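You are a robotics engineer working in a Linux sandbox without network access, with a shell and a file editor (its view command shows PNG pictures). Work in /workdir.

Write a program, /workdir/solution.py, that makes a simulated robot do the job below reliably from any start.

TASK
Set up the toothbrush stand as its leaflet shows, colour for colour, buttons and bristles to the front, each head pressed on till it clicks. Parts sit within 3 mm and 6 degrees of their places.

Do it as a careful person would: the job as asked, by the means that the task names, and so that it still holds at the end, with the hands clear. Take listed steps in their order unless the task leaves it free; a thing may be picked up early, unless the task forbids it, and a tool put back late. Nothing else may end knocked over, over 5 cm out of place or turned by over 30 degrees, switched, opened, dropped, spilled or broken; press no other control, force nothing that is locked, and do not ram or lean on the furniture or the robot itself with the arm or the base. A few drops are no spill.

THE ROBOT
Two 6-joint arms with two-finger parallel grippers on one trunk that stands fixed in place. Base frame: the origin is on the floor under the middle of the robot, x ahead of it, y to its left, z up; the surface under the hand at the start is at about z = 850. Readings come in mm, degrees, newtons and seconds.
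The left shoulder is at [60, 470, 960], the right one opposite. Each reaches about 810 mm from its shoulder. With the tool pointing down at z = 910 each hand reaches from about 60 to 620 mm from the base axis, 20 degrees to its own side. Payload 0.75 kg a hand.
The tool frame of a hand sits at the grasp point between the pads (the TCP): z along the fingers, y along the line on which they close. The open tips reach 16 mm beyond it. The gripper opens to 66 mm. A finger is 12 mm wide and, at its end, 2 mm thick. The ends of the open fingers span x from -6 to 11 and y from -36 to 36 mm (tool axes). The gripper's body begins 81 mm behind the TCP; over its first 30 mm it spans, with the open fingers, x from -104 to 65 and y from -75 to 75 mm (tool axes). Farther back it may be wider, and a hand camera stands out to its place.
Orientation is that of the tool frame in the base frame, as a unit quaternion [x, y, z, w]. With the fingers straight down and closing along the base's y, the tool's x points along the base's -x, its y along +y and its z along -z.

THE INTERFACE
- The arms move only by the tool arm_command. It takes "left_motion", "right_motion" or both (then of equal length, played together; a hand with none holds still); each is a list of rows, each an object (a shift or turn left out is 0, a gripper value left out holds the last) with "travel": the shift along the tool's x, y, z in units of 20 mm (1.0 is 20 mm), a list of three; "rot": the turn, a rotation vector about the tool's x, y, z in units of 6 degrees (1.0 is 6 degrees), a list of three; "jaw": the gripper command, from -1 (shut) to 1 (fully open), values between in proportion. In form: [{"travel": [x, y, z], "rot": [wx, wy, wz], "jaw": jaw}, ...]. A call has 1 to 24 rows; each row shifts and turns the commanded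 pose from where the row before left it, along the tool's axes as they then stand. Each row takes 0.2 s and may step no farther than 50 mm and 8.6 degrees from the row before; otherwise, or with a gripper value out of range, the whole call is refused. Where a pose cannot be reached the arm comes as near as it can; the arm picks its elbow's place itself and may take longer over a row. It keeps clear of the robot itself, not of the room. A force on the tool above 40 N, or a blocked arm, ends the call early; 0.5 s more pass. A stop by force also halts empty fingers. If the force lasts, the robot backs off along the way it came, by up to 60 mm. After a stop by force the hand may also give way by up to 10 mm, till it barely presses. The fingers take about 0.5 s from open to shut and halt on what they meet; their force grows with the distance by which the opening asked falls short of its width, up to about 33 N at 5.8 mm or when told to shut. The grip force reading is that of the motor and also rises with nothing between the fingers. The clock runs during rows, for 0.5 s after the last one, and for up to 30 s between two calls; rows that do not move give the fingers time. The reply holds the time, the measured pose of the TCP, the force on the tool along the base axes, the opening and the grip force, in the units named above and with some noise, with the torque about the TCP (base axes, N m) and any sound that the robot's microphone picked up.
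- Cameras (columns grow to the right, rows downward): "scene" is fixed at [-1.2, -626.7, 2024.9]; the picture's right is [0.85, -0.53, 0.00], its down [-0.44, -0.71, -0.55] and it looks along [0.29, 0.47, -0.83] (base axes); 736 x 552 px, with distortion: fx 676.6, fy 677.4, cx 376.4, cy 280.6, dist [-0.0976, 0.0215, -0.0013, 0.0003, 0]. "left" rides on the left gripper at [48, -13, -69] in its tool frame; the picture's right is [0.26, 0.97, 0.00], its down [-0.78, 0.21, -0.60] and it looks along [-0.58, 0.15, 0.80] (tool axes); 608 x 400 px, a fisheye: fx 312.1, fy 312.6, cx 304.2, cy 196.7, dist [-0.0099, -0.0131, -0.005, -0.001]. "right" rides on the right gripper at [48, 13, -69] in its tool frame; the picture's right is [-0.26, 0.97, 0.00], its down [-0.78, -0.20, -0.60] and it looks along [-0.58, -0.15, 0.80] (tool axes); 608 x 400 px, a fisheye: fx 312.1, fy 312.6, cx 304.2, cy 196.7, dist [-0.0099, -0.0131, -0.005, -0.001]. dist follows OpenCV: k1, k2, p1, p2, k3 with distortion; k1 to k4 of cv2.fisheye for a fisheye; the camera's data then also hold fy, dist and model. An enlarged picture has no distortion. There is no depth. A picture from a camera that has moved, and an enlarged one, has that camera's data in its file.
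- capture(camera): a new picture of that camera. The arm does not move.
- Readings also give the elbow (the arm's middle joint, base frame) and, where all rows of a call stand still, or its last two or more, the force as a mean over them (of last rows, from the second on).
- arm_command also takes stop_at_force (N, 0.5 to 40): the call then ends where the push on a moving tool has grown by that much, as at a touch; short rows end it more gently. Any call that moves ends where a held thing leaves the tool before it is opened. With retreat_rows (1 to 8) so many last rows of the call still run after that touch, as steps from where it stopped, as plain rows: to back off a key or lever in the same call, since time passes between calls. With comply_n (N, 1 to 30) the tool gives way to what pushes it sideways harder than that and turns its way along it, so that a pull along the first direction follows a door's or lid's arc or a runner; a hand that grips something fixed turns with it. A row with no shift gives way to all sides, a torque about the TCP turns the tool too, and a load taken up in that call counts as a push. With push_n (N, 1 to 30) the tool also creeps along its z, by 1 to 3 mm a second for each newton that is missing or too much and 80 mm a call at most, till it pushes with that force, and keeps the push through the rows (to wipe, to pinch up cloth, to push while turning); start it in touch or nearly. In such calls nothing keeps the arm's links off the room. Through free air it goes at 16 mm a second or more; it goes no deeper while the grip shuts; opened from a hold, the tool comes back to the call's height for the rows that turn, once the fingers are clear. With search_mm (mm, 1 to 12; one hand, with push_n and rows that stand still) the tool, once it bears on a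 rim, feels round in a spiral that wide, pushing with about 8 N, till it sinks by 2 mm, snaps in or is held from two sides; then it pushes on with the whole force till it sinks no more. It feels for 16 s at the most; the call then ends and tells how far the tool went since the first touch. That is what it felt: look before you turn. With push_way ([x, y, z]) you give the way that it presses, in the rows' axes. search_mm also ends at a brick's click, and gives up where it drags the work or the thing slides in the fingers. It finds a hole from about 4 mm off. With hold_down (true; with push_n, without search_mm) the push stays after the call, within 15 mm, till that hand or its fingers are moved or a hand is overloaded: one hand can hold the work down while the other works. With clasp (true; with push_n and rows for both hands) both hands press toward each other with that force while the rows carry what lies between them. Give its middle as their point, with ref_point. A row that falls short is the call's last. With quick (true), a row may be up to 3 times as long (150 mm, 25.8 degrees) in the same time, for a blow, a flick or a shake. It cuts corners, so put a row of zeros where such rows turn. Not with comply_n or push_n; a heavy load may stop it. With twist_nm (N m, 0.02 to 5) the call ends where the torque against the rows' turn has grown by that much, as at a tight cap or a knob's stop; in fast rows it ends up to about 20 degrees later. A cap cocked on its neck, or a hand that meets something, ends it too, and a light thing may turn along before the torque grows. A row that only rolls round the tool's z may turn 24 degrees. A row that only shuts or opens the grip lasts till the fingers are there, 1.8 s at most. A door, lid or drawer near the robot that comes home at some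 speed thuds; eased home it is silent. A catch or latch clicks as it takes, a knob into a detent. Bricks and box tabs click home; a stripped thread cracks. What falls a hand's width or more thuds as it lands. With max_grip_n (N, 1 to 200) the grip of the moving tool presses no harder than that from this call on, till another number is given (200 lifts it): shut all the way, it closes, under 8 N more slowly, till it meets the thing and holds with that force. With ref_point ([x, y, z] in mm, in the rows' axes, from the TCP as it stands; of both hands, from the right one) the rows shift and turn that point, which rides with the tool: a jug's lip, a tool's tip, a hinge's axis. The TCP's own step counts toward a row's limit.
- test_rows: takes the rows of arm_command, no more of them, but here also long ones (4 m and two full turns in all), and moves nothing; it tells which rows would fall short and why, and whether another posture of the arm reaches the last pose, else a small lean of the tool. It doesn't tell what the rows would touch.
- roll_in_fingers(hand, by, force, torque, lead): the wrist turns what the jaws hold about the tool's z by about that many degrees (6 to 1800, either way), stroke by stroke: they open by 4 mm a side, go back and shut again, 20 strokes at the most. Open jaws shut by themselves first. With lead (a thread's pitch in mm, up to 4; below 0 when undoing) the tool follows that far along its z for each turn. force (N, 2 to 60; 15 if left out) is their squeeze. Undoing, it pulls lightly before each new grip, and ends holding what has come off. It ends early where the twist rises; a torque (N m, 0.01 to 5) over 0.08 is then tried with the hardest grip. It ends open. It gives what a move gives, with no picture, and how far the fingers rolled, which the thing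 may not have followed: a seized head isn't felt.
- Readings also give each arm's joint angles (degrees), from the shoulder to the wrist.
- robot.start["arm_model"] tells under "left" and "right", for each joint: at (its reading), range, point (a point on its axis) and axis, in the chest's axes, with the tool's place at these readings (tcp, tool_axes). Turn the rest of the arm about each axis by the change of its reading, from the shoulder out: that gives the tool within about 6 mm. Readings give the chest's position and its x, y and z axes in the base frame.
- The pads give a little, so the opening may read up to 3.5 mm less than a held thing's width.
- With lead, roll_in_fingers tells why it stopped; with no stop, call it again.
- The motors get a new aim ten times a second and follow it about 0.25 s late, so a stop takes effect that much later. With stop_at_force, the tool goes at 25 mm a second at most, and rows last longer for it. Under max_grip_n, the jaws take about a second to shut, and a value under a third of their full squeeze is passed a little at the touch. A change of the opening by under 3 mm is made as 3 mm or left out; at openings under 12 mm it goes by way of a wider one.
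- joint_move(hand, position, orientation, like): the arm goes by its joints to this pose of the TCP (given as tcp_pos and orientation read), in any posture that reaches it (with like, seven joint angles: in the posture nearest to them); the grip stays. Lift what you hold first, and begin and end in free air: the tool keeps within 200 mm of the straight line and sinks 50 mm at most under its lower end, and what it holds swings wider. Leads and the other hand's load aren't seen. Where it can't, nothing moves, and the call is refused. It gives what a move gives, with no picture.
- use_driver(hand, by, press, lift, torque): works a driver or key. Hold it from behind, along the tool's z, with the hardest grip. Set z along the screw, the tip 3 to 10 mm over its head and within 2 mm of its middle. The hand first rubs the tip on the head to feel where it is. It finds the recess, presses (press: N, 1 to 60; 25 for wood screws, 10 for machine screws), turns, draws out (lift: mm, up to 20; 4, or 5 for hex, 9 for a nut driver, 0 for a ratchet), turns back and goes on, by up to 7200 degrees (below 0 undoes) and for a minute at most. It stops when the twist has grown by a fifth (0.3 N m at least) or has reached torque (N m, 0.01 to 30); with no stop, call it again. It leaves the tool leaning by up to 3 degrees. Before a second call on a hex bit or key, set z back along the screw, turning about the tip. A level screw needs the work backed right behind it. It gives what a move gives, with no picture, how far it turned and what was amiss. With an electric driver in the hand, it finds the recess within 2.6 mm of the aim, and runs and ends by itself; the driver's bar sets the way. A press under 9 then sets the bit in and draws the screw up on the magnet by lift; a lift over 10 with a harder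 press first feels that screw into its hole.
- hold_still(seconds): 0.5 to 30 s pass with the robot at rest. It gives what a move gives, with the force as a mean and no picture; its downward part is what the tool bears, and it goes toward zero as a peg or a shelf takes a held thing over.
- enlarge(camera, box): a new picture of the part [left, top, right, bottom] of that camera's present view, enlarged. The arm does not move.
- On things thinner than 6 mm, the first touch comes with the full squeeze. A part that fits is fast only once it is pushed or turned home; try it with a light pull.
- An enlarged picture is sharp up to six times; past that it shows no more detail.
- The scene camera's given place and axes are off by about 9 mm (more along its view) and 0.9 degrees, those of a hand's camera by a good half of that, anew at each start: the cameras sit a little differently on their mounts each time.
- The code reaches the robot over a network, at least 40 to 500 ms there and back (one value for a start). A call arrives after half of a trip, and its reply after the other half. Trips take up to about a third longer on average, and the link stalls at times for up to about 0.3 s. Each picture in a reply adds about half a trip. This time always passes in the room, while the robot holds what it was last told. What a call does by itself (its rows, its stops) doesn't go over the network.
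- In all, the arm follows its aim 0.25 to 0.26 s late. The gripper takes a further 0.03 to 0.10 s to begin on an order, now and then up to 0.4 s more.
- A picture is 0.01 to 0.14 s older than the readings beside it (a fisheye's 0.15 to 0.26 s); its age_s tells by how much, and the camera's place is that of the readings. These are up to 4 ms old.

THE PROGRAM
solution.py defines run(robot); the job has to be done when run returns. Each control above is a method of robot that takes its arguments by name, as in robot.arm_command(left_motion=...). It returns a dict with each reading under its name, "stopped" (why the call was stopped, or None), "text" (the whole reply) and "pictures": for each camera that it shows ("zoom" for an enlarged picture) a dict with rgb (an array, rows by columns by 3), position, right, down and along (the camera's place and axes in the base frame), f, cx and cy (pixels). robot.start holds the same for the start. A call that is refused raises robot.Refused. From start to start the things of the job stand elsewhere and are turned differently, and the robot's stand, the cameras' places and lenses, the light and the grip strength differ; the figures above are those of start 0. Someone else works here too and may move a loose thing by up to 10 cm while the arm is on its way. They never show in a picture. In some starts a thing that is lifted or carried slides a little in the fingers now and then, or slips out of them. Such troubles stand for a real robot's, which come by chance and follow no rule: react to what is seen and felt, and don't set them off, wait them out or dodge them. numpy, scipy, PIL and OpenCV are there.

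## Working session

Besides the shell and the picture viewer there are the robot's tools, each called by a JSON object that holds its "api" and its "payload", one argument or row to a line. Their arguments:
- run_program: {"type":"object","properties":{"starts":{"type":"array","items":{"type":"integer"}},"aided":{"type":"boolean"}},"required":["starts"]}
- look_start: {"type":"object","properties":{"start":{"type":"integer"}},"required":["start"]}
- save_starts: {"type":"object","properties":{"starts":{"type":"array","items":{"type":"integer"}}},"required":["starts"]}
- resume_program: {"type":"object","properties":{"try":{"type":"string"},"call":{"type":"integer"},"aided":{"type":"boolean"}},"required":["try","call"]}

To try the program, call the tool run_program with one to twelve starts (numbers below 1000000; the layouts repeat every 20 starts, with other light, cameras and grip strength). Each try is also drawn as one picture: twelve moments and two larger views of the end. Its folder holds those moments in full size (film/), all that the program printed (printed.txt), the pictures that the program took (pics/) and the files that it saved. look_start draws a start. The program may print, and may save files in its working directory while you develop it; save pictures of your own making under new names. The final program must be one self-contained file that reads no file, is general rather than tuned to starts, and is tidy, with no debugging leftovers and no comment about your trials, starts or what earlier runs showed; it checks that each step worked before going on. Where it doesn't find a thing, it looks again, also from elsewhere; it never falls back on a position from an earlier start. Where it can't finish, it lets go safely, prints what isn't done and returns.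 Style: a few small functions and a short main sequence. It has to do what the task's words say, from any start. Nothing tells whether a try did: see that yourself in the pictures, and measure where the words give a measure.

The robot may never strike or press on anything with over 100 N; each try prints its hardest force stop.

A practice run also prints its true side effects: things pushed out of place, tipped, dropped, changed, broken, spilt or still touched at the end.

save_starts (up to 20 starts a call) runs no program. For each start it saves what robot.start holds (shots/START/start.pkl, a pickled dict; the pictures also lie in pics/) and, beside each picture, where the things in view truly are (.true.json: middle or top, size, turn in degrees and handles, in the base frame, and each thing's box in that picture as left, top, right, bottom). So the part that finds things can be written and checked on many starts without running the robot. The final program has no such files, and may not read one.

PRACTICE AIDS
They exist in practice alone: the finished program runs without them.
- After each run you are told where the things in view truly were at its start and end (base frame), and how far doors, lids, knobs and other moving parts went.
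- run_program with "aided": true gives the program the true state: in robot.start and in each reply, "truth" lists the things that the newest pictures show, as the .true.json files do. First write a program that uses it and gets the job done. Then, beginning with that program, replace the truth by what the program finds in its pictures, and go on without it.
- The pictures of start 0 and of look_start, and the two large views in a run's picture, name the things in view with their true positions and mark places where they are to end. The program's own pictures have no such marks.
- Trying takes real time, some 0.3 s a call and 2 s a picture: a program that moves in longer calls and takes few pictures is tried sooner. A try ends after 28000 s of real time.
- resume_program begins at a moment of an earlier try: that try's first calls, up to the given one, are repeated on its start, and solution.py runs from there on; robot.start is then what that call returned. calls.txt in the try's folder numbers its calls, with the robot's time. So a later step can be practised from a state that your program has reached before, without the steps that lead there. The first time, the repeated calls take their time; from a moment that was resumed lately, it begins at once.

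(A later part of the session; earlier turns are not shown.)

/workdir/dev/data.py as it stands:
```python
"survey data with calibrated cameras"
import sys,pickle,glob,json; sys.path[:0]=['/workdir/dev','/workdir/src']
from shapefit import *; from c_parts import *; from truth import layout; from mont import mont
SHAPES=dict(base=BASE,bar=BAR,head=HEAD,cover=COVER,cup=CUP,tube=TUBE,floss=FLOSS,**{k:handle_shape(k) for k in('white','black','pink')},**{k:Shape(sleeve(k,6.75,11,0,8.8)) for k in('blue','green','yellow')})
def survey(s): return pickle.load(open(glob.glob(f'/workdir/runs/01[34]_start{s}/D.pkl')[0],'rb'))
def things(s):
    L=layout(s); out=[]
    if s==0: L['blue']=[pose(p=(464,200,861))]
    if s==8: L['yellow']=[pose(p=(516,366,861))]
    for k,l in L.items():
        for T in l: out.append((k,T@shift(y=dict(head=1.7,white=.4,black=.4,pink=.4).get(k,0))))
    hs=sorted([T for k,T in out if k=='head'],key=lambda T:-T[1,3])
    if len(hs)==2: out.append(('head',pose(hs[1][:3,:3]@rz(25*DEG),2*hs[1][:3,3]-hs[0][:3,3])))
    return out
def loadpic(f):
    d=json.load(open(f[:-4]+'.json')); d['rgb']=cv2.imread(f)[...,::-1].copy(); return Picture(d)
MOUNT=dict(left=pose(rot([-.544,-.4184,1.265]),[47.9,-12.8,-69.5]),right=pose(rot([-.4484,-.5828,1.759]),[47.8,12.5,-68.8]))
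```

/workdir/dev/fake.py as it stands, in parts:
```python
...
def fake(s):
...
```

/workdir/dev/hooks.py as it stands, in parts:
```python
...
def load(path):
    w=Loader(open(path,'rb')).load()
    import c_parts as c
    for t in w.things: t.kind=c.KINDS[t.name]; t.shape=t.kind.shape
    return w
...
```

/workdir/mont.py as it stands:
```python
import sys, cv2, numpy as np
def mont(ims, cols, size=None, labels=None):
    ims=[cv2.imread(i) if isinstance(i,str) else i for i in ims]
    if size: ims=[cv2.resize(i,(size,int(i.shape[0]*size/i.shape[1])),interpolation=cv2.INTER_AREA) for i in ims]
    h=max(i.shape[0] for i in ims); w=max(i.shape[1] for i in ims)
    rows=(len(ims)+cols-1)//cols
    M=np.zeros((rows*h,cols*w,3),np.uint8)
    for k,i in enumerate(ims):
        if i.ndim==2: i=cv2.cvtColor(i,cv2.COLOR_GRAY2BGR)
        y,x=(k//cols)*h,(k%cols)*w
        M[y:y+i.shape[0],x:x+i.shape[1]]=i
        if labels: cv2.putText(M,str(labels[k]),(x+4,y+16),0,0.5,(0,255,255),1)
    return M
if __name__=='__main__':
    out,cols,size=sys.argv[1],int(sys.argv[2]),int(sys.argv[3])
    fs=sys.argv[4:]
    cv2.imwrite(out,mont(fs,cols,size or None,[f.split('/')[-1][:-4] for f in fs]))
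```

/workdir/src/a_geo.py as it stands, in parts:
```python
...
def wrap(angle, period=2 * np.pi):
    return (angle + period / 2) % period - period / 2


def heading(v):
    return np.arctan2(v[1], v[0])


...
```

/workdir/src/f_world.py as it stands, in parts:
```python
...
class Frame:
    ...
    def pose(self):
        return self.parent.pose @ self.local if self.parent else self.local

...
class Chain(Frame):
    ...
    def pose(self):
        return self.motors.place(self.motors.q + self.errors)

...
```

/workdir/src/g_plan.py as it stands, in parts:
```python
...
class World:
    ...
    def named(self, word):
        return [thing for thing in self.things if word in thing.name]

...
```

```bash
cd /workdir; cat src/j_pick.py dev/hooks.py dev/lg.sh solution.py
```

```text
from i_base import *  # DEV

# ---------------------------------------------------------------- bringing a part to its place

class Way:
    """How a sort of part is handled.

    It is gripped at one of the heights and tilts, from one of the sides (azimuth: width), at a depth along the fingers.
    Its fit begins at the height entry over its seat, it is free of all at the height clear, and it is let go at drop.
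    """

    def __init__(self, heights, tilts, sides, entry, clear=None, drop=0.0, depth=7.0, back=0.0, squeeze=200, play=8):
        self.heights, self.tilts, self.depth, self.back, self.squeeze = heights, tilts, depth, back, squeeze
        self.sides = sides if isinstance(sides, dict) else dict.fromkeys(range(0, 360, 10), sides)
        self.entry, self.clear, self.drop, self.play = entry, clear or entry, drop, play


WAYS = {"bar": Way([13], range(30, 56, 5), {0: 44, 180: 44}, 4.3, 8, depth=12, back=42),
        "handle": Way([62, 80, 114], range(30, 71, 5), 27.8, 18),
        "ring": Way([4.8], range(20, 56, 5), 22, 9, 29, drop=4, depth=11.5, squeeze=12, play=2),
        "head": Way([16], range(35, 71, 5), 15.3, 20),
        "cover": Way([17], range(30, 61, 5), dict.fromkeys(range(0, 360, 90), 20.6), 21.7, depth=9, squeeze=10),
        "cup": Way([40, 60], range(30, 71, 5), 53, 7.7, squeeze=10),
        "tube": Way([29], range(40, 71, 5), 30.8, 15.5, squeeze=12),
        "floss": Way([30, 38], range(20, 66, 5), {0: 18, 90: 41.8, 180: 18, 270: 41.8}, 11.4, squeeze=20)}
MARGIN = 14  # how much wider than a part the jaws open


def upright(T):
    return pose(rz(heading(T[:, 0])), T[:3, 3])


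class Job:
    """A part, the arm that brings it and its seat on a host."""

    def __init__(self, world, arm, thing, host, seat):
        self.world, self.arm, self.thing, self.host, self.seat = world, arm, thing, host, seat
        self.way, self.helper = WAYS[thing.name.split()[-1]], world.other(arm)

    @property
    def goal(self):
        return self.host.pose @ self.seat

    def hand(self, height):
        """The tool's pose that holds the part at a height over its seat."""
        return self.goal @ shift(z=height) @ inv(self.thing.local)

    def plan(self):
        """Choose the grip, and the turn of the part in its seat, that suit both ends of the way best."""
        world, arm, thing, way = self.world, self.arm, self.thing, self.way
        ends = upright(thing.pose), self.goal @ shift(z=way.drop)
        others = world.obstacles([world.left, world.right, thing, self.host, self.host.parent])

        def grip(height, tilt, side):
            return pose(rz(side * DEG)) @ aimed((-way.back, 0, height), 0, tilt * DEG) @ shift(-2.3, 0, -way.depth)

        @functools.cache
        def posture(end, *hold):
            T = ends[end] @ grip(*hold)
            path = [arm.reach(P) for P in (T, T @ shift(z=-20), T @ shift(z=-45), shift(z=way.clear - way.drop + 10) @ T)]
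            return path, np.inf if any(q is None for q in path) else 3 * max(map(strain, path)) ** 2

        @functools.cache
        def crowding(end, width, *hold):
            path = posture(end, *hold)[0]
            own = [(thing.shape, ends[end]), (self.host.shape, self.host.pose), (BASE, world.base.pose)]
            near, far = world.room(arm, path[:3], width, own).min(), world.room(arm, path, width, others, floor=0).min()
            return 3 * np.exp(-near / 2) + 5 * np.exp(-far / 5)

        choices = []
        for height, tilt, side in itertools.product(way.heights, way.tilts, way.sides):
            for turn in range(0, 360, round(thing.kind.period / DEG) or 10):
                holds = (0, height, tilt, side), (1, height, tilt, (side + turn) % 360)
                choices.append((sum(posture(*h)[1] for h in holds) + ((tilt - np.mean(way.tilts)) / 40) ** 2, holds, turn))
        best = 14, None, 0
        for cost, holds, turn in sorted(choices):
            if cost > best[0]:
                break
            width = min(way.sides[holds[0][3]] + MARGIN, 66)
            best = min(best, (cost + sum(crowding(h[0], width, *h[1:]) for h in holds), holds, turn), key=lambda b: b[0])
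        note("plan", thing.name, round(best[0], 1), best[1:])  # DEV
        if best[1]:
            self.grip, self.width = grip(*best[1][0][1:]), way.sides[best[1][0][3]]
            self.seat = self.seat @ pose(rz(best[2] * DEG))
            self.chosen = best[1]  # DEV
        return best[0]

    def locate(self):
        """Look at the part from near by, and from other sides till it is clear which way it faces."""
        world, arm, thing = self.world, self.arm, self.thing
        for azimuth in (-10, -45, 25):
            view = sees(world, arm, thing.middle, 230, azimuth * arm.side * DEG, 35 * DEG, [thing])
            if not thing.turn_known:
                world.look(arm, thing.middle, thing.shape.radius).find_turn(thing)
            if thing.turn_known:
                return
        raise Stuck(f"it isn't clear which way the {thing.name} faces")

    def pick(self):
        world, arm, thing = self.world, self.arm, self.thing
        arm.jaws(self.width + MARGIN)
        world.move(arm, upright(thing.pose) @ self.grip @ shift(z=-45))
        for back in (22, 0):
            world.look(arm)
            arm.settle(upright(thing.pose) @ self.grip @ shift(z=-back), 1 + back / 10)
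        arm.jaws(0, max_grip_n=self.way.squeeze)
        note("grip", arm.width, self.width)  # DEV
        thing.attach(arm.tool)
        arm.held = thing
        thing.loosen(1, 1.5)
        arm.follow(arm.line(shift(z=35) @ arm.tool.pose))
        world.look(arm)
        note("held", offset(inv(self.grip), thing.local) / doubt(1, 1))  # DEV

    def off(self):
        """Where the part's foot is, from its seat."""
        return self.thing.pose[:3, 3] - self.goal[:3, 3]

    def funnel(self, height):
        """Where the foot should be at a height: on a slope that leads into the fit."""
        aside = self.arm.slope(self.hand(self.way.entry))[:2] * max(height - self.way.entry - 1, 0)
        return np.r_[aside * min(1, self.way.play / (norm(aside) + 1e-9)), height]

    def over(self, height):
        return shift(*self.funnel(height)) @ self.hand(0)

    def watch(self, close):
        """See the part and its seat from both hands."""
        self.arm.tool.forget(0.7, doubt(0.8, 0.3))
        self.thing.loosen(*((0.3, (0.8, 0.8, 0.3)) if close else (1.5, 2.5)))
        self.host.loosen(0.2, 0.2)
        around = apply(self.goal, (0, 0, self.way.entry + 5)) if close else None
        for arm in (self.arm, self.helper):
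            self.world.look(arm, around, 25 + self.thing.shape.high[0])
        note("rel", offset(self.goal, self.thing.pose) / doubt(1, 1))  # DEV

    def bring(self):
        world, arm, way = self.world, self.arm, self.way
        world.move(arm, self.over(way.clear + 22))
        azimuth = heading(arm.tool.pose[:, 2]) + arm.side * np.pi / 2
        for T in itertools.islice(world.viewpoints(self.helper, apply(self.goal, (0, 0, way.entry)), 250, azimuth, 45 * DEG, [self.thing, self.host]), 1):
            world.move(self.helper, T)

    def lower(self, height, step, patience):
        """Come down to a height in steps; false if the part stays behind by more than patience."""
        lag, trace = 0, []
        while self.off()[2] > height and lag < patience:
            now = self.off()
            aside = (self.funnel(now[2] - step) - self.funnel(now[2]) + 0.6 * (self.funnel(now[2]) - now)) * (1, 1, 0)
            self.arm.slide(aside * (now[2] > self.way.entry - 4) - step * UP)
            lag = max(lag + step + self.off()[2] - now[2], 0) * (now[2] < self.way.entry + 2.5)
            trace.append(rz(-self.arm.q[0]) @ self.off() - self.way.entry * UP)  # DEV
        note("lower", *trace)  # DEV
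        return self.off()[2] <= height

    def enter(self):
        arm, way = self.arm, self.way
        for attempt in range(8):
            self.watch(False)
            if way.clear > way.entry + 8:
                arm.settle(self.over(way.clear + 5), 1.5)
            arm.follow(arm.line(self.over(way.entry + 8), 3))
            self.watch(True)
            if self.lower(way.entry - 3.3, 2.5, 8):
                self.lower(way.drop + 2.5, 3.5, 7)
                note("down", attempt, offset(self.goal, self.thing.pose) / doubt(1, 1), arm.force)  # DEV
                return
            arm.follow(arm.line(self.over(way.entry + 20)))
        raise Stuck(f"the {self.thing.name} doesn't go in")

    def press(self):
        """Push straight down, harder and harder, till it clicks."""
        arm, q = self.arm, self.arm.q
        point, aim, trim = self.thing.pose[:3, 3], self.arm.aim, np.zeros(6)
        start = arm.tool.pose
        for force in (5, 10, 15, 20, 25, 29):
            here = shift(z=arm.tool.pose[2, 3] - start[2, 3]) @ start
            trim += 0.7 * (arm.joints(here) - arm.q)
            arm.send(arm.rows(np.linspace(arm.aim, aim + arm.give(q, -force * UP, point) + trim, 4)[1:]) + [{}])
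            note("press", force, offset(self.goal, self.thing.pose) / doubt(1, 1), arm.force, arm.width)  # DEV
            if "click" in arm.heard:
                break
        clicked = "click" in arm.heard
        arm.send(arm.rows(np.linspace(arm.aim, arm.q - arm.sag(arm.q) + arm.bias, 6)[1:]) + [{}])
        return clicked

    def release(self):
        world, arm, thing = self.world, self.arm, self.thing
        arm.follow([arm.q], free=False)
        arm.jaws(self.width + MARGIN)
        thing.reset(self.host, self.seat, doubt(1.5, 2.5))
        arm.held, thing.placed = None, True
        arm.follow(arm.line(arm.tool.pose @ shift(z=-50)))
        self.host.loosen(0.3, 0.5)
        world.look(arm)
        view = world.look(self.helper, thing.middle, thing.shape.radius + 15)
        if thing.kind.period > 6:
            view.find_turn(thing)
        note("END", thing.name, offset(self.goal, thing.pose) / doubt(1, 1))  # DEV
        world.park(self.helper)

    def do(self):
        self.locate()
        self.plan()
        self.pick()
        self.bring()
        self.enter()
        if self.thing.name == "head":
            self.press()
        self.release()
        note("mark", self.world, self.thing.name)  # DEV


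def jobs(world):
    left, right, base = world.left, world.right, world.base
    bar, = world.named("bar")
    yield Job(world, left, bar, base, shift(*ROW, DECK))
    bar.local = bar.local @ pose(rz(np.pi * (bar.local[0, 0] < 0)))
    handles = [world.named(f"{colour} handle")[0] for colour in ("pink", "black", "white")]
    for handle, x in zip(handles, (65, 0, -65)):
        yield Job(world, left, handle, bar, shift(x))
    for handle, colour in zip(handles, ("green", "yellow", "blue")):
        yield Job(world, left, world.named(f"{colour} ring")[0], handle, shift(z=136))
    heads = sorted(world.named("head"), key=lambda t: t.pose[1, 3])
    for handle, head in zip(handles[::-1], heads):
        yield Job(world, right, head, handle, shift(z=145))
    for head, cover in zip(heads, world.named("cover")):
        yield Job(world, right, cover, head, shift(0, -3.75, 54.3))
    for name, at in (("cup", CUP_AT), ("tube", TUBE_AT), ("floss", FLOSS_AT)):
        yield Job(world, right, world.named(name)[0], base, shift(*at, DECK))
"""dev hooks: note() calls in the sources end up here"""
import builtins,os,pickle,time,sys
sys.path[:0]=['/workdir/src']
import numpy as np, cv2
cv2.setNumThreads(1)
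from d_see import *
np.set_printoptions(precision=1,suppress=True,linewidth=220)
LOG=[]; S=dict(live=False,n=0,calls=0,fits=[],truth=None)
def say(*a):
    if S['live']:
        with open('log.txt','a') as f: print(f"[{S['calls']}]",*a,file=f)
def overlay(view):
    im=np.ascontiguousarray(view.picture.rgb[...,::-1])
    for t in view.things:
        if not t.known or norm(t.middle-view.pose[:3,3])>520: continue
        o=Outline(t.shape,inv(view.pose)@t.pose,view.picture,view.screens(t),300)
        if len(o.points)==0: continue
        m,tr,_=o.misses(1.5)
        for u,mm,tt in list(zip(o.pixels,m,tr))[::2]:
            cv2.circle(im,tuple(np.round(u*16).astype(int)),9,(0,255,0) if abs(mm)<1.3 and tt>.3 else (255,0,255),-1,cv2.LINE_AA,4)
    return im
def short(n): return ''.join(w[:4] if i==0 else w[0].upper() for i,w in enumerate(n.split()))
def note(tag,*a):
    if not S['live']: LOG.append((tag,*a)); return
    if tag in('track','find'):
        v,t,f=a
        if f.length: S['fits'].append(f"{'?' if tag=='find' else ''}{short(getattr(t,'name','jaws'))} {f.edges:.2f}/{f.colour:.2f}/s{f.share:.1f}/z{f.surprise:.0f}".replace('0.','.'))
    elif tag=='view':
        S['n']+=1; v=a[0]; os.makedirs('ov',exist_ok=True); cv2.imwrite(f"ov/{S['n']:03d}.jpg",overlay(v),[1,88])
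        say(f"view {S['n']} {v.arm.hand[0]}",' '.join(S['fits'])); S['fits']=[]
    elif tag=='follow':
        arm,q,free=a; d=arm.place(arm.q)[:3,3]-arm.place(q)[:3,3]
        say('  go',arm.place(q)[:3,3].round(),'miss',d,'dq',np.array2string((arm.q-q)/DEG,precision=2),'F',arm.force.round(),'w',arm.width,'' if free else 'contact')
    elif tag in('mark','shot'):
        w=a[0]; r=w.robot; objs=[w,w.left,w.right]
        for o in objs: o.robot=None
        for arm in objs[1:]: arm.lens.cache={}; arm.lens.tones=arm.lens.smooth=arm.lens.rgb=None
        os.makedirs('st',exist_ok=True); Saver(open(f"st/{'v' if tag=='shot' else ''}{S['calls']}.pkl",'wb')).dump(w)
        for o in objs: o.robot=r
        if tag=='mark': say('MARK',*a[1:],'cpu %.0f'%time.process_time())
    else: say(tag,*a)
builtins.note=note
def fixed():
    import c_parts as c
    d={('shape',n):k.shape for n,k in c.KINDS.items()}; d.update({('kind',n):k for n,k in c.KINDS.items()}); d['collar',]=c.COLLAR; d['leaflet',]=c.LEAFLET
    return d
class Saver(pickle.Pickler):
    def persistent_id(s,o):
        if type(o).__name__ in('Shape','Kind'): return next((k for k,v in fixed().items() if v is o),('none',))
class Loader(pickle.Unpickler):
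    def persistent_load(s,k): return fixed().get(k)
def load(path):
    w=Loader(open(path,'rb')).load()
    import c_parts as c
    for t in w.things: t.kind=c.KINDS[t.name]; t.shape=t.kind.shape
    return w
def shot(run,call):
    "the world before the picture of that call, and its view"
    import glob,json,f_world
    run=glob.glob(f'/workdir/runs/{run}*')[0]; w=load(f'{run}/st/v{call}.pkl'); d=pickle.load(open(f'{run}/st/p{call}.pkl','rb'))
    d['rgb']=cv2.imdecode(d['rgb'],1); return w,f_world.View(w,getattr(w,d['hand']),d)
class Rec:
    "wraps robot: counts and logs calls"
    def __init__(s,robot,calls=0):
        s._r=robot; s.start=robot.start; s.Refused=robot.Refused; s.f=open('log.pkl','wb'); S.update(live=True,calls=calls)
    def __getattr__(s,name):
        def call(**kw):
            r=getattr(s._r,name)(**kw); S['calls']+=1
            for p in (r.get('pictures') or {}).values():
                os.makedirs('st',exist_ok=True); pickle.dump({**p,'hand':kw.get('camera'),'rgb':cv2.imencode('.png',p['rgb'])[1]},open(f"st/p{S['calls']}.pkl",'wb'))
            if r.get('truth'): S['truth']=r['truth']
            d={k:v for k,v in r.items() if k not in('pictures','scene','left','right','zoom')}
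            pickle.dump((name,kw,d),s.f); s.f.flush()
            extra=[l for l in r['text'].splitlines() if any(w in l.lower() for w in('sound','click','thud','heard'))]
            if r['stopped'] or extra: say('!!',name,r['stopped'],*extra)
            return r
        return call
def restore(robot,path):
    w=load(path); robot=Rec(robot,int(os.path.basename(path)[:-4].lstrip('v')))
    for o in(w,w.left,w.right): o.robot=robot
    return w
#!/bin/bash
# lg.sh RUN pattern
for d in /workdir/runs/$1*; do echo "== $(basename $d) $(tail -1 $d/printed.txt | cut -c1-150)"; grep -E "$2" $d/log.txt | cut -c1-${3:-170}; done
import os; os.environ['OMP_NUM_THREADS']=os.environ['OPENBLAS_NUM_THREADS']='1'
import sys; sys.path[:0]=['/workdir/dev','/workdir/src']
import hooks,pickle
from j_pick import *
def run(robot):
    w=hooks.restore(robot,'/workdir/runs/038_start4/st/211.pkl')
    for j in jobs(w):
        if not j.thing.placed:
            if j.arm is w.right and w.left.tool.pose[1,3]<400: w.park(w.left)
            j.do()
```

```bash
cd /workdir; cat runs/026*/solution.py; cat tmp/pl3.py dev/fake.py
```

```text
import os; os.environ['OMP_NUM_THREADS']=os.environ['OPENBLAS_NUM_THREADS']='1'
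import sys; sys.path[:0]=['/workdir/dev','/workdir/src']
import hooks
from i_base import *
def run(robot):
    w=hooks.restore(robot,'/workdir/runs/023_start4/st/v50.pkl'); see_base(w,w.right); w.park(w.right)
    base=w.base; arm=w.left; tilt=25*DEG
    def hold(lead=0): return pose(rz(lead*DEG),(*FLOSS_AT,DECK+1.5))@aimed((0,0,0),np.pi,tilt)@shift(-7.2,0,-16.5)
    def hold(lead=0): return pose(rz(lead*DEG),(*FLOSS_AT,DECK+1.5))@aimed((0,0,0),np.pi,tilt)@shift(-7.2,0,-16.5)
    w.move(arm,shift(z=45)@base.pose@hold()); arm.jaws(40)
    for h in(16,0): w.look(arm); arm.settle(shift(z=h)@base.pose@hold(),1.2,3)
    arm.jaws(0); note('width',arm.width); note('mark',w,'held')
    B=base.pose
    steps=[(0,l) for l in(5,10,15,20)]+[(a,min(20+a/2,32)) for a in range(4,64,4)]
    for k in range(0,len(steps),3):
        path=[arm.joints(B@pose(rz(a*DEG))@hold(l)) for a,l in steps[k:k+3]]
        ok=arm.follow(path,0.0,False); a,l=steps[k:k+3][-1]
        base.loosen((5,5,0),(0,0,10)); v=w.look(arm); R=inv(base.pose)@arm.tool.pose
        note('base',v.seen[base],base.pose[:3,3],'turned %.0f plan'%(heading((inv(B)@base.pose)[:,0])/DEG),a,l,'play %.0f'%(wrap(heading(R[:,1])+np.pi/2)/DEG),'tips',apply(R,[(2.3,arm.width/2,16.5),(2.3,-arm.width/2,16.5)]).ravel(),'strain %.1f'%strain(arm.q))
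        if not ok: break
    arm.jaws(50)
import sys; sys.path[:0]=['/workdir/dev']
from fake import *
def trial(s,f):
    w=fake(s); hs=[t.pose[:3,3] for t in w.named('handle')]; hx=w.site[0]+30; half=min(h[1] for h in hs)-46-w.site[1]
    ext=np.abs(apply(pose(rz(f*DEG)),BASE.points)).max(0); play=max(half-ext[1]-12,0)
    p=(hx-150+ext[0],np.clip(-25,w.site[1]-play,w.site[1]+play),TABLE); w.base.reset(None,pose(rz(f*DEG),p),doubt(1,1))
    out=[]
    def do(arm,ts,host,seat):
        js=[Job(w,arm,t,host,seat) for t in ts if not t.placed]; cs=[j.plan() for j in js]; j=js[int(np.argmin(cs))]; c=min(cs)
        out.append('%s%.1f'%(j.thing.name[0],c)+('(%d,%d)'%(j.chosen[1][2],wrap((j.chosen[1][3]+f)*DEG)/DEG+.5) if c<14 and VERB else ''))
        j.thing.reset(host,seat,doubt(1,1)); j.thing.placed=True; return j.thing
    bar=do(w.left,w.named('bar'),w.base,shift(*ROW,DECK))
    H=[do(w.left,w.named(c+' handle'),bar,shift(x)) for c,x in(('pink',65),('black',0),('white',-65))]
    for h,c in zip(H,('green','yellow','blue')): do(w.left,w.named(c),h,shift(z=136))
    out.append('|'); D=[do(w.right,w.named('head'),h,shift(z=145)) for h in H[::-1]]
    for h in D: do(w.right,w.named('cover'),h,shift(0,-3.75,54.3))
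    out.append('|')
    for n,at in(('cup',CUP_AT),('tube',TUBE_AT),('floss',FLOSS_AT)): do(w.right,w.named(n),w.base,shift(*at,DECK))
    print(s,f,np.round(p[:2]),*out,flush=True); hooks.LOG.clear()
VERB=len(sys.argv)>3
for s in eval(sys.argv[1]):
    for f in eval(sys.argv[2]): trial(s,f)
"a world laid out from the truth"
import sys; sys.path[:0]=['/workdir/dev','/workdir/src']
import hooks
from j_pick import *
from data import things
def fake(s):
    w=hooks.load('/workdir/runs/023_start4/st/91.pkl'); w.fixtures=[]
    for arm in(w.left,w.right): arm.chain.errors*=0; arm.tool.local=np.eye(4)
    for t in w.things: t.known=False
    for k,T in things(s):
        n=k+' handle' if k in('white','black','pink') else k+' ring' if k in('blue','green','yellow') else k
        t=next(t for t in w.things if t.name==n and not t.known); t.reset(None,T,doubt(1,1)); t.known=True
    furnish(w); return w
```

```bash
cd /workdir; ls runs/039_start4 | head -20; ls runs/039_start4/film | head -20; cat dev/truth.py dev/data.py
```

```text
calls.txt
film
film.png
log.pkl
log.txt
ov
pics
printed.txt
solution.py
st
00_331s.png
01_395s.png
02_440s.png
03_520s.png
04_613s.png
05_682s.png
06_799s.png
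07_889s.png
08_1039s.png
09_1214s.png
10_1347s.png
11_1525s.png
import json,glob,sys; sys.path[:0]=['/workdir/src']
from a_geo import *
KEY={'base':'base','bar':'bar','white':'white','black':'black','pink':'pink','blue':'blue','green':'green','yellow':'yellow','cover':'cover','sonic':'head','cup':'cup','tube':'tube','floss':'floss'}
def kind(n): return [v for k,v in KEY.items() if k in n.split()][0]
def layout(s):
    L={}
    for c in('scene','left','right'):
        for t in json.load(open(f'/workdir/shots/{s%20}/pics/000_{c}.true.json'))['things']:
            T=pose(rz(t['yaw']*DEG),[*t['centre'][:2],t['foot_top_z'][0]]); l=L.setdefault(kind(t['name']),[])
            if all(norm(T[:3,3]-U[:3,3])>3 for U in l): l.append(T)
    return L
if __name__=='__main__':
    for s in range(20):
        L=layout(s); print(s,[(k,len(L.get(k,[]))) for k in KEY.values() if len(L.get(k,[]))!=(3 if k in('cover','head') else 1)])
"survey data with calibrated cameras"
import sys,pickle,glob,json; sys.path[:0]=['/workdir/dev','/workdir/src']
from shapefit import *; from c_parts import *; from truth import layout; from mont import mont
SHAPES=dict(base=BASE,bar=BAR,head=HEAD,cover=COVER,cup=CUP,tube=TUBE,floss=FLOSS,**{k:handle_shape(k) for k in('white','black','pink')},**{k:Shape(sleeve(k,6.75,11,0,8.8)) for k in('blue','green','yellow')})
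def survey(s): return pickle.load(open(glob.glob(f'/workdir/runs/01[34]_start{s}/D.pkl')[0],'rb'))
def things(s):
    L=layout(s); out=[]
    if s==0: L['blue']=[pose(p=(464,200,861))]
    if s==8: L['yellow']=[pose(p=(516,366,861))]
    for k,l in L.items():
        for T in l: out.append((k,T@shift(y=dict(head=1.7,white=.4,black=.4,pink=.4).get(k,0))))
    hs=sorted([T for k,T in out if k=='head'],key=lambda T:-T[1,3])
    if len(hs)==2: out.append(('head',pose(hs[1][:3,:3]@rz(25*DEG),2*hs[1][:3,3]-hs[0][:3,3])))
    return out
def loadpic(f):
    d=json.load(open(f[:-4]+'.json')); d['rgb']=cv2.imread(f)[...,::-1].copy(); return Picture(d)
MOUNT=dict(left=pose(rot([-.544,-.4184,1.265]),[47.9,-12.8,-69.5]),right=pose(rot([-.4484,-.5828,1.759]),[47.8,12.5,-68.8]))
```

View /workdir/runs/039_start4/film.png

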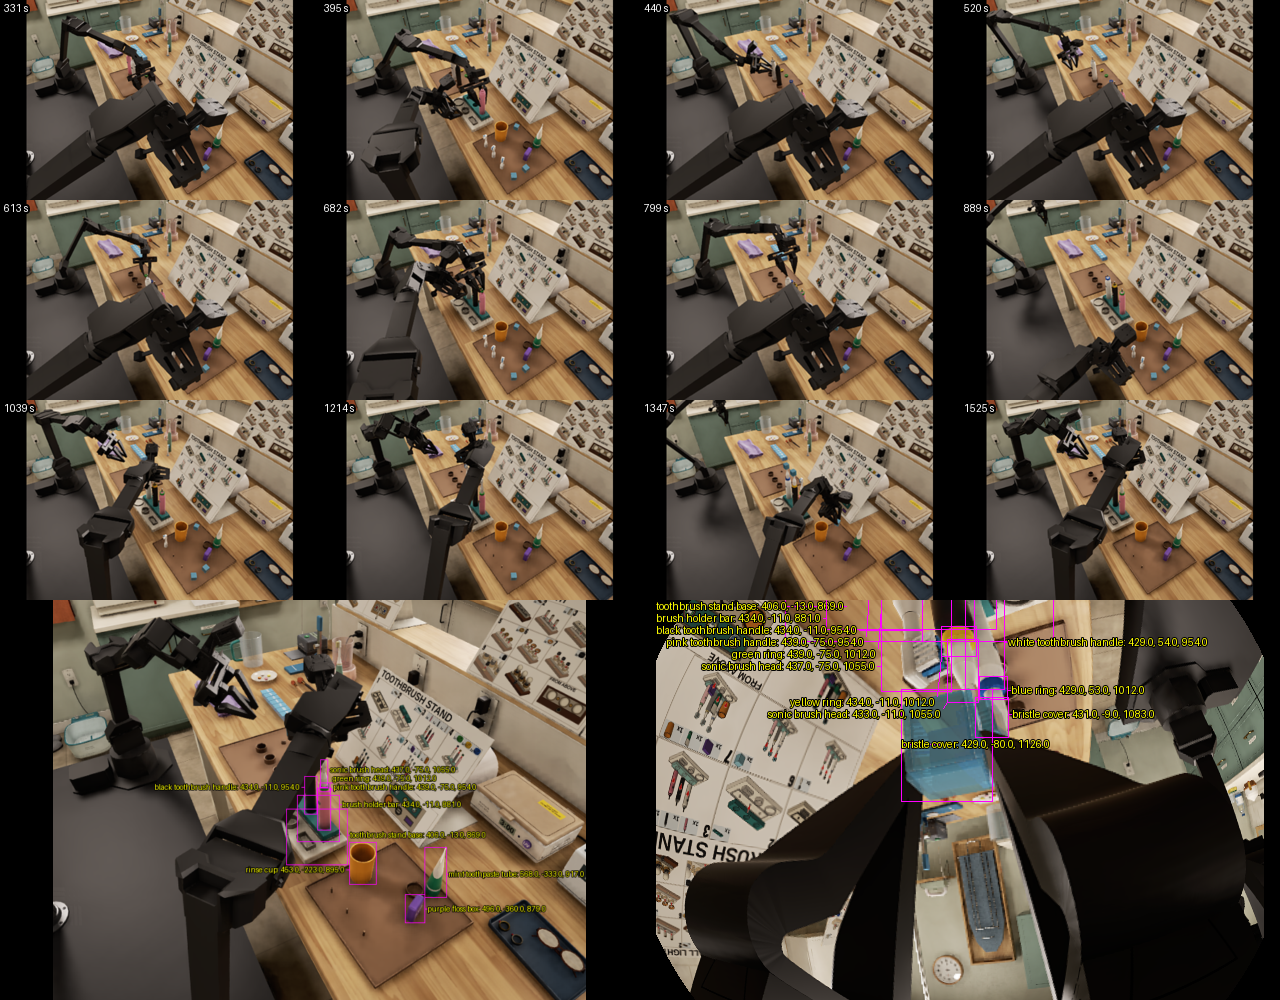

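```bash
cd /workdir; grep -l "TUBE_AT" runs/0[12]*/solution.py; ls -d runs/02*; cat runs/022*/solution.py | head -40; grep -E "base|width" runs/026*/log.txt | cut -c1-170 | tail -12
```

```text
runs/018_start4/solution.py
runs/020_start4
runs/021_start13
runs/021_start2
runs/021_start4
runs/022_start4
runs/023_start4
runs/024_start4
runs/025_start4
runs/026_start4
runs/027_start4
runs/028_start4
runs/029_start4
import os; os.environ['OMP_NUM_THREADS']=os.environ['OPENBLAS_NUM_THREADS']='1'
import sys; sys.path[:0]=['/workdir/dev','/workdir/src']
import hooks
from i_base import *
def run(robot):
    w=hooks.restore(robot,'/workdir/runs/018_start4/st/46.pkl'); arm=w.left; base=w.base
    B=base.pose; H=inv(B)@arm.tool.pose; L0=base.local
    def lift(q,f=7.5): return arm.give(q,f*UP,arm.place(q)[:3,3])
    q=arm.joints(shift(z=3)@B@H); arm.follow([q]*2,lift(q),free=False)
    poses=[shift(*(w.site+(20,12,0)-B[:3,3])*k/32+3*UP)@B@pose(rz(k*2.5*DEG)) for k in range(33)]
    for k in range(1,33,8):
        path=[arm.joints(T@H) for T in poses[k:k+8]]
        ok=arm.send(arm.rows([a+lift(q) for a,q in zip(arm.aims(path),path)])+[{}]); note('follow',arm,path[-1],False)
        base.loosen(3,(2,2,8)); w.look(arm); note('base',base.pose[:3,3],heading(base.pose[:,0])/DEG,heading(poses[k+7][:,0])/DEG,lean(base.pose)/DEG,'slip',offset(inv(L0),inv(base.local))/doubt(1,1))
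        if not ok: return
    arm.follow([arm.joints(shift(z=-3)@poses[-1]@H)]*2,free=False)
    arm.jaws(54); base.attach(None); base.loosen(4,4)
    arm.follow(arm.line(shift(0,0,50)@arm.tool.pose)); w.look(arm)
[67] view 5 l base .83/.82/s.5/z1 blacH .64/.25/s.1/z0
[67] base True [402.1 -24.2 850. ] turned 9 plan 8 24.0 play 22 tips [ 76.2 -46.9  25.   63.7 -15.4  24.7] strain 0.0
[69] view 6 l base .82/.86/s.5/z1 bar .92/.10/s.4/z2
[69] base True [401.1 -24.5 850. ] turned 20 plan 20 30.0 play 28 tips [ 78.5 -48.8  25.8  60.3 -14.9  25.5] strain 0.0
[71] view 7 l base .79/.87/s.5/z1 blueR .89/.53/s.4/z0
[71] base True [400.2 -25.5 850. ] turned 32 plan 32 32 play 31 tips [ 79.3 -49.3  26.7  59.  -14.9  26.4] strain 0.0
[73] view 8 l base .86/.84/s.5/z1 blacH .79/.71/s.3/z1 blueR .48/.43/s1.0/z0 greeR .76/.55/s.7/z0
[73] base True [399.9 -27.2 850. ] turned 42 plan 44 32 play 32 tips [ 80.  -48.5  27.6  58.5 -14.   27.2] strain 0.0
[75] view 9 l base .86/.84/s.5/z4 whitH .87/.82/s.5/z1 blacH .60/.64/s.8/z1 blueR .69/.49/s1.0/z1 greeR .62/.57/s.9/z0
[75] base True [400.8 -27.3 850. ] turned 54 plan 56 32 play 33 tips [ 80.5 -49.5  28.5  58.5 -15.   28.3] strain 0.5
[78] view 10 l base .85/.85/s.5/z4
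[78] base True [400.7 -28.2 849.9] turned 55 plan 60 32 play 37 tips [ 71.1 -29.6  29.8  71.1 -29.6  29.8] strain 1.1
```

```bash
cd /workdir; export OMP_NUM_THREADS=1 OPENBLAS_NUM_THREADS=1; cat > tmp/l1.py <<'E'
import sys; sys.path[:0]=['/workdir/dev']
from fake import *
for s in range(20):
    w=fake(s); hs=[t.pose[:3,3] for t in w.named('handle')]; hx=w.site[0]+30; L=min(h[1] for h in hs)-46; R=2*w.site[1]-L
    B=w.base.pose; bar=w.named('bar')[0].pose
    print(s,'base dx %.0f dy %.0f'%(B[0,3]-hx,B[1,3]-w.site[1]),'turn %.0f'%(wrap(-np.pi/2-heading(B[:,0]))/DEG),'hx %.0f'%hx,'gap %.0f %.0f'%(R,L),'bar',(bar[:3,3]).round(),round(heading(bar[:,0])/DEG), 'dH',[round(h[0]-hx) for h in hs])
E
python tmp/l1.py
```

```text
0 base dx -10 dy 61 turn 95 hx 393 gap -161 159 bar [320. 288. 855.] -94 dH [0, -5, 5]
1 base dx 4 dy 14 turn -107 hx 389 gap -183 138 bar [316. 264. 855.] -92 dH [0, -2, 3]
2 base dx -32 dy -56 turn -84 hx 485 gap -76 264 bar [411. 382. 855.] -85 dH [0, 6, -5]
3 base dx 4 dy 18 turn 107 hx 434 gap -230 109 bar [360. 235. 855.] -92 dH [0, -2, 2]
4 base dx 10 dy 14 turn 159 hx 434 gap -189 159 bar [360. 281. 855.] -89 dH [0, 2, -1]
5 base dx -2 dy 1 turn -149 hx 389 gap -130 217 bar [317. 349. 855.] -96 dH [0, -7, 7]
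6 base dx 3 dy 64 turn 90 hx 443 gap -182 171 bar [369. 292. 855.] -88 dH [0, 3, -3]
7 base dx 7 dy 3 turn 53 hx 489 gap -166 139 bar [416. 268. 855.] -94 dH [0, -5, 4]
8 base dx 15 dy -31 turn -105 hx 441 gap -129 183 bar [367. 306. 855.] -89 dH [0, 2, -1]
9 base dx 20 dy 18 turn 99 hx 431 gap -130 188 bar [357. 309. 855.] -88 dH [0, 3, -3]
10 base dx 81 dy 25 turn 178 hx 442 gap -169 156 bar [381.  32. 850.] 72 dH [0, 0, 0]
11 base dx 72 dy -20 turn 3 hx 394 gap -95 262 bar [320. 119. 850.] 101 dH [0, 0, 0]
12 base dx -4 dy 43 turn -100 hx 394 gap -130 216 bar [314. 315. 855.] 92 dH [0, 4, -3]
13 base dx -8 dy -26 turn -63 hx 437 gap -181 156 bar [364. 283. 855.] -92 dH [0, -3, 3]
14 base dx 2 dy -48 turn -102 hx 435 gap -130 221 bar [361. 347. 855.] -91 dH [0, -2, 1]
15 base dx 33 dy 12 turn -31 hx 389 gap -280 69 bar [316. 196. 855.] -93 dH [0, -3, 4]
16 base dx -9 dy -40 turn -106 hx 393 gap -117 188 bar [318. 328. 855.] -82 dH [0, 4, -5]
17 base dx -9 dy -5 turn 161 hx 434 gap -168 149 bar [361. 277. 855.] -93 dH [0, -3, 4]
18 base dx -19 dy 40 turn 108 hx 396 gap -204 162 bar [321. 285. 855.] -89 dH [0, 1, -2]
19 base dx 8 dy 12 turn -171 hx 435 gap -130 214 bar [361. 336. 855.] -89 dH [0, 2, -1]
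```

```bash
cd /workdir; python - <<'E'
import json
d=json.load(open('shots/4/pics/000_scene.true.json'))
for t in d['things'][:4]: print(t)
print([ (t['name']) for t in d['things']])
E
grep -E "rel|lower|down|press|END|grip|held|plan|turn" runs/039_start4/log.txt | cut -c1-210 | sed -n '1,14p;55,75p'
```

```text
{'name': 'toothbrush stand base', 'centre': [444.0, -1.0, 869.0], 'size': [240.0, 120.0, 38.0], 'yaw': 111.0, 'tilt': 0, 'foot_top_z': [850.0, 888.0], 'box': [293, 250, 429, 348]}
{'name': 'brush holder bar', 'centre': [360.0, 281.0, 864.0], 'size': [190.0, 44.0, 18.0], 'yaw': -89.0, 'tilt': 0, 'foot_top_z': [855.0, 873.0]}
{'name': 'white toothbrush handle', 'centre': [434.0, 273.0, 937.0], 'size': [28.0, 28.0, 165.0], 'yaw': -64.0, 'tilt': 0, 'foot_top_z': [855.0, 1020.0], 'box': [287, 156, 304, 221]}
{'name': 'blue ring', 'centre': [512.0, 206.0, 865.0], 'size': [22.0, 21.0, 9.0], 'yaw': -89.0, 'tilt': 0, 'foot_top_z': [861.0, 870.0], 'box': [339, 220, 350, 229]}
['toothbrush stand base', 'brush holder bar', 'white toothbrush handle', 'blue ring', 'bristle cover', 'black toothbrush handle', 'yellow ring', 'bristle cover', 'pink toothbrush handle', 'green ring', 'bristle cover', 'rinse cup', 'mint toothpaste tube', 'purple floss box', 'sonic brush head', 'sonic brush head']
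[215] turn white handle 0.0 10.58094964505589 2.7365633563271574
[215] plan white handle 0.2 (((0, 62, 50, 0), (1, 62, 50, 0)), 0)
[224] grip 26.9 27.8
[226] held [ 0.7 -0.  -0.5 -0.2 -0.9 -1. ]
[231] rel [ 4.3 -3.2 42.  -0.5  0.8  1.1]
[234] rel [ 1.2 -0.4 24.5  0.  -0.6 -0.8]
[239] lower [ 0.2 -1.1  4.3] [ 0.1 -0.9  2.4] [ 0.4 -1.   0.8] [-0.4 -0.  -2.1] [ 0.2  0.3 -3.6]
[243] lower [ 0.1  0.4 -7.4] [ -0.8   0.2 -12. ] [ -0.5   0.7 -14.2] [ -0.5   0.8 -16.9]
[243] down 0 [-0.9  0.1  1.1  0.1 -0.9 -0.4] [1.2 0.1 2.3]
[248] turn white handle 0.0 16.703827426031534 4.841705973683235
[248] END white handle [-1.3  0.4  0.6  2.1 -0.4  3. ]
[253] plan green ring 2.1 (((0, 4.8, 45, 340), (1, 4.8, 45, 10)), 30)
[262] grip 21.3 22
[264] held [-0.2  0.5 -0.8 -0.4  0.6 -0.3]
[443] press 10 [ 0.2  0.1  4.2 -0.1  0.4  0.4] [ 0.1 -0.4 13.7] 14.0
[444] press 15 [-0.1  1.3  3.2 -0.1 -0.1  0.6] [-1.6 -0.7 17.8] 14.0
[445] press 20 [-0.6  1.6 -1.  -0.2 -0.3  0.5] [-1.7 -2.2 21.4] 14.0
[446] press 25 [-1.1  0.8 -5.9 -0.3 -0.3  0.4] [ 0.2 -0.1 25.8] 14.0
[447] press 29 [-3.3  2.3 -6.2  0.2  0.5  0.5] [ 3.9  3.9 33.5] 14.0
[453] turn head 5.0 47.585114224775644 31.28127513710679
[453] END head [-0.2  0.5 -0.5 -0.6 -1.  -3. ]
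[457] turn head 5.0 42.579563376440106 10.545738880064915
[457] plan head 2.0 (((0, 16, 45, 140), (1, 16, 45, 140)), 0)
[469] grip 14.0 15.3
[471] held [0.6 0.1 1.7 0.4 0.2 0.2]
[476] rel [ 0.1 -3.1 37.5  0.3  1.2  0.3]
[479] rel [ 0.2 -2.  27.9 -0.7 -0.9  0.3]
[483] lower [-0.   1.2  4.4] [-0.3  1.3  1.1] [-0.5  1.3 -1.7] [-0.5  1.2 -3.4]
[487] lower [-0.1  0.8 -5.4] [ 0.7  0.3 -6.4] [ 1.6  0.4 -7.5] [ 1.5  0.2 -9.1]
[487] down 0 [-1.2  0.9 10.9 -0.2 -0.2  0.4] [-1.3 -0.4  5. ]
[488] press 5 [-0.  -0.2  6.2 -0.7 -0.7  0.4] [-0.8  1.3  6.8] 14.0
[489] press 10 [-0.2  0.8  4.9 -0.4 -0.8  0.4] [-0.5 -0.1 12. ] 14.0
[490] press 15 [-0.4  0.7  3.9 -0.2 -0.7  0.6] [ 0.1  0.4 17.8] 14.0
[491] press 20 [-0.1 -0.1 -0.7 -0.6 -0.9  0.5] [ 1.3  2.9 19.4] 14.0
[492] press 25 [ 0.4 -0.2 -3.6 -0.6 -0.9  0.5] [ 1.9  3.3 24.3] 14.0
```

```bash
cd /workdir; grep -E "view .* r" runs/021_start2/log.txt | cut -c1-330 | head -12; python mont.py tmp/m.png 3 500 runs/021_start2/ov/00[5-9].jpg runs/021_start2/ov/010.jpg
```

```text
[3] view 1 r 
[3] view 2 r ?base .78/.76/s.9/z2 ?base .40/.88/s.8/z1 ?base .76/.77/s.9/z2 ?base .39/.86/s.8/z1
[5] view 3 r base .86/.74/s.9/z1
[7] view 4 r base .82/.60/s.9/z1
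[9] view 5 r base .88/.87/s.8/z1
[11] view 6 r jaws 1.00/.55/s1.0/z1 base .76/.72/s.6/z1
[11] view 7 r ?tube .70/.60/s1.0/z4 ?tube .54/.29/s1.0/z2 ?flos 1.00/.76/s1.0/z3 ?head .58/.66/s1.0/z2 ?head .63/.72/s1.0/z1 ?head .88/.87/s1.0/z1 ?cove .68/.66/s1.0/z2 ?cove .31/.43/s.9/z1 ?cove .98/.49/s1.0/z3 ?head .59/.68/s1.0/z2 ?head .63/.72/s1.0/z1 ?head .60/.64/s1.0/z5 ?cove .68/.65/s1.0/z2 ?cove .38/.44/s1.0/z3 ?head .5
[13] view 8 r tube .88/.43/s.7/z1 head .88/.86/s1.0/z0 head .76/.69/s.3/z1 flos 1.00/.39/s.4/z0 cove .92/.56/s1.0/z0
[13] view 9 r 
[15] view 10 r base .83/.73/s.5/z1 tube .65/.71/s1.0/z1 head .88/.81/s1.0/z1 head .65/.50/s.6/z0 head .46/.42/s.8/z1 flos .81/.63/s.6/z1 cove .84/.65/s1.0/z1
[15] view 11 r 
[17] view 12 r base .78/.74/s.3/z0 tube .86/.29/s.5/z2 head .80/.71/s1.0/z1 head .60/.68/s.6/z0 head .55/.60/s.7/z1 flos .96/.70/s1.0/z1 cove 1.00/.89/s1.0/z1 cove .68/.63/s1.0/z1 cove .99/.59/s.6/z0
```

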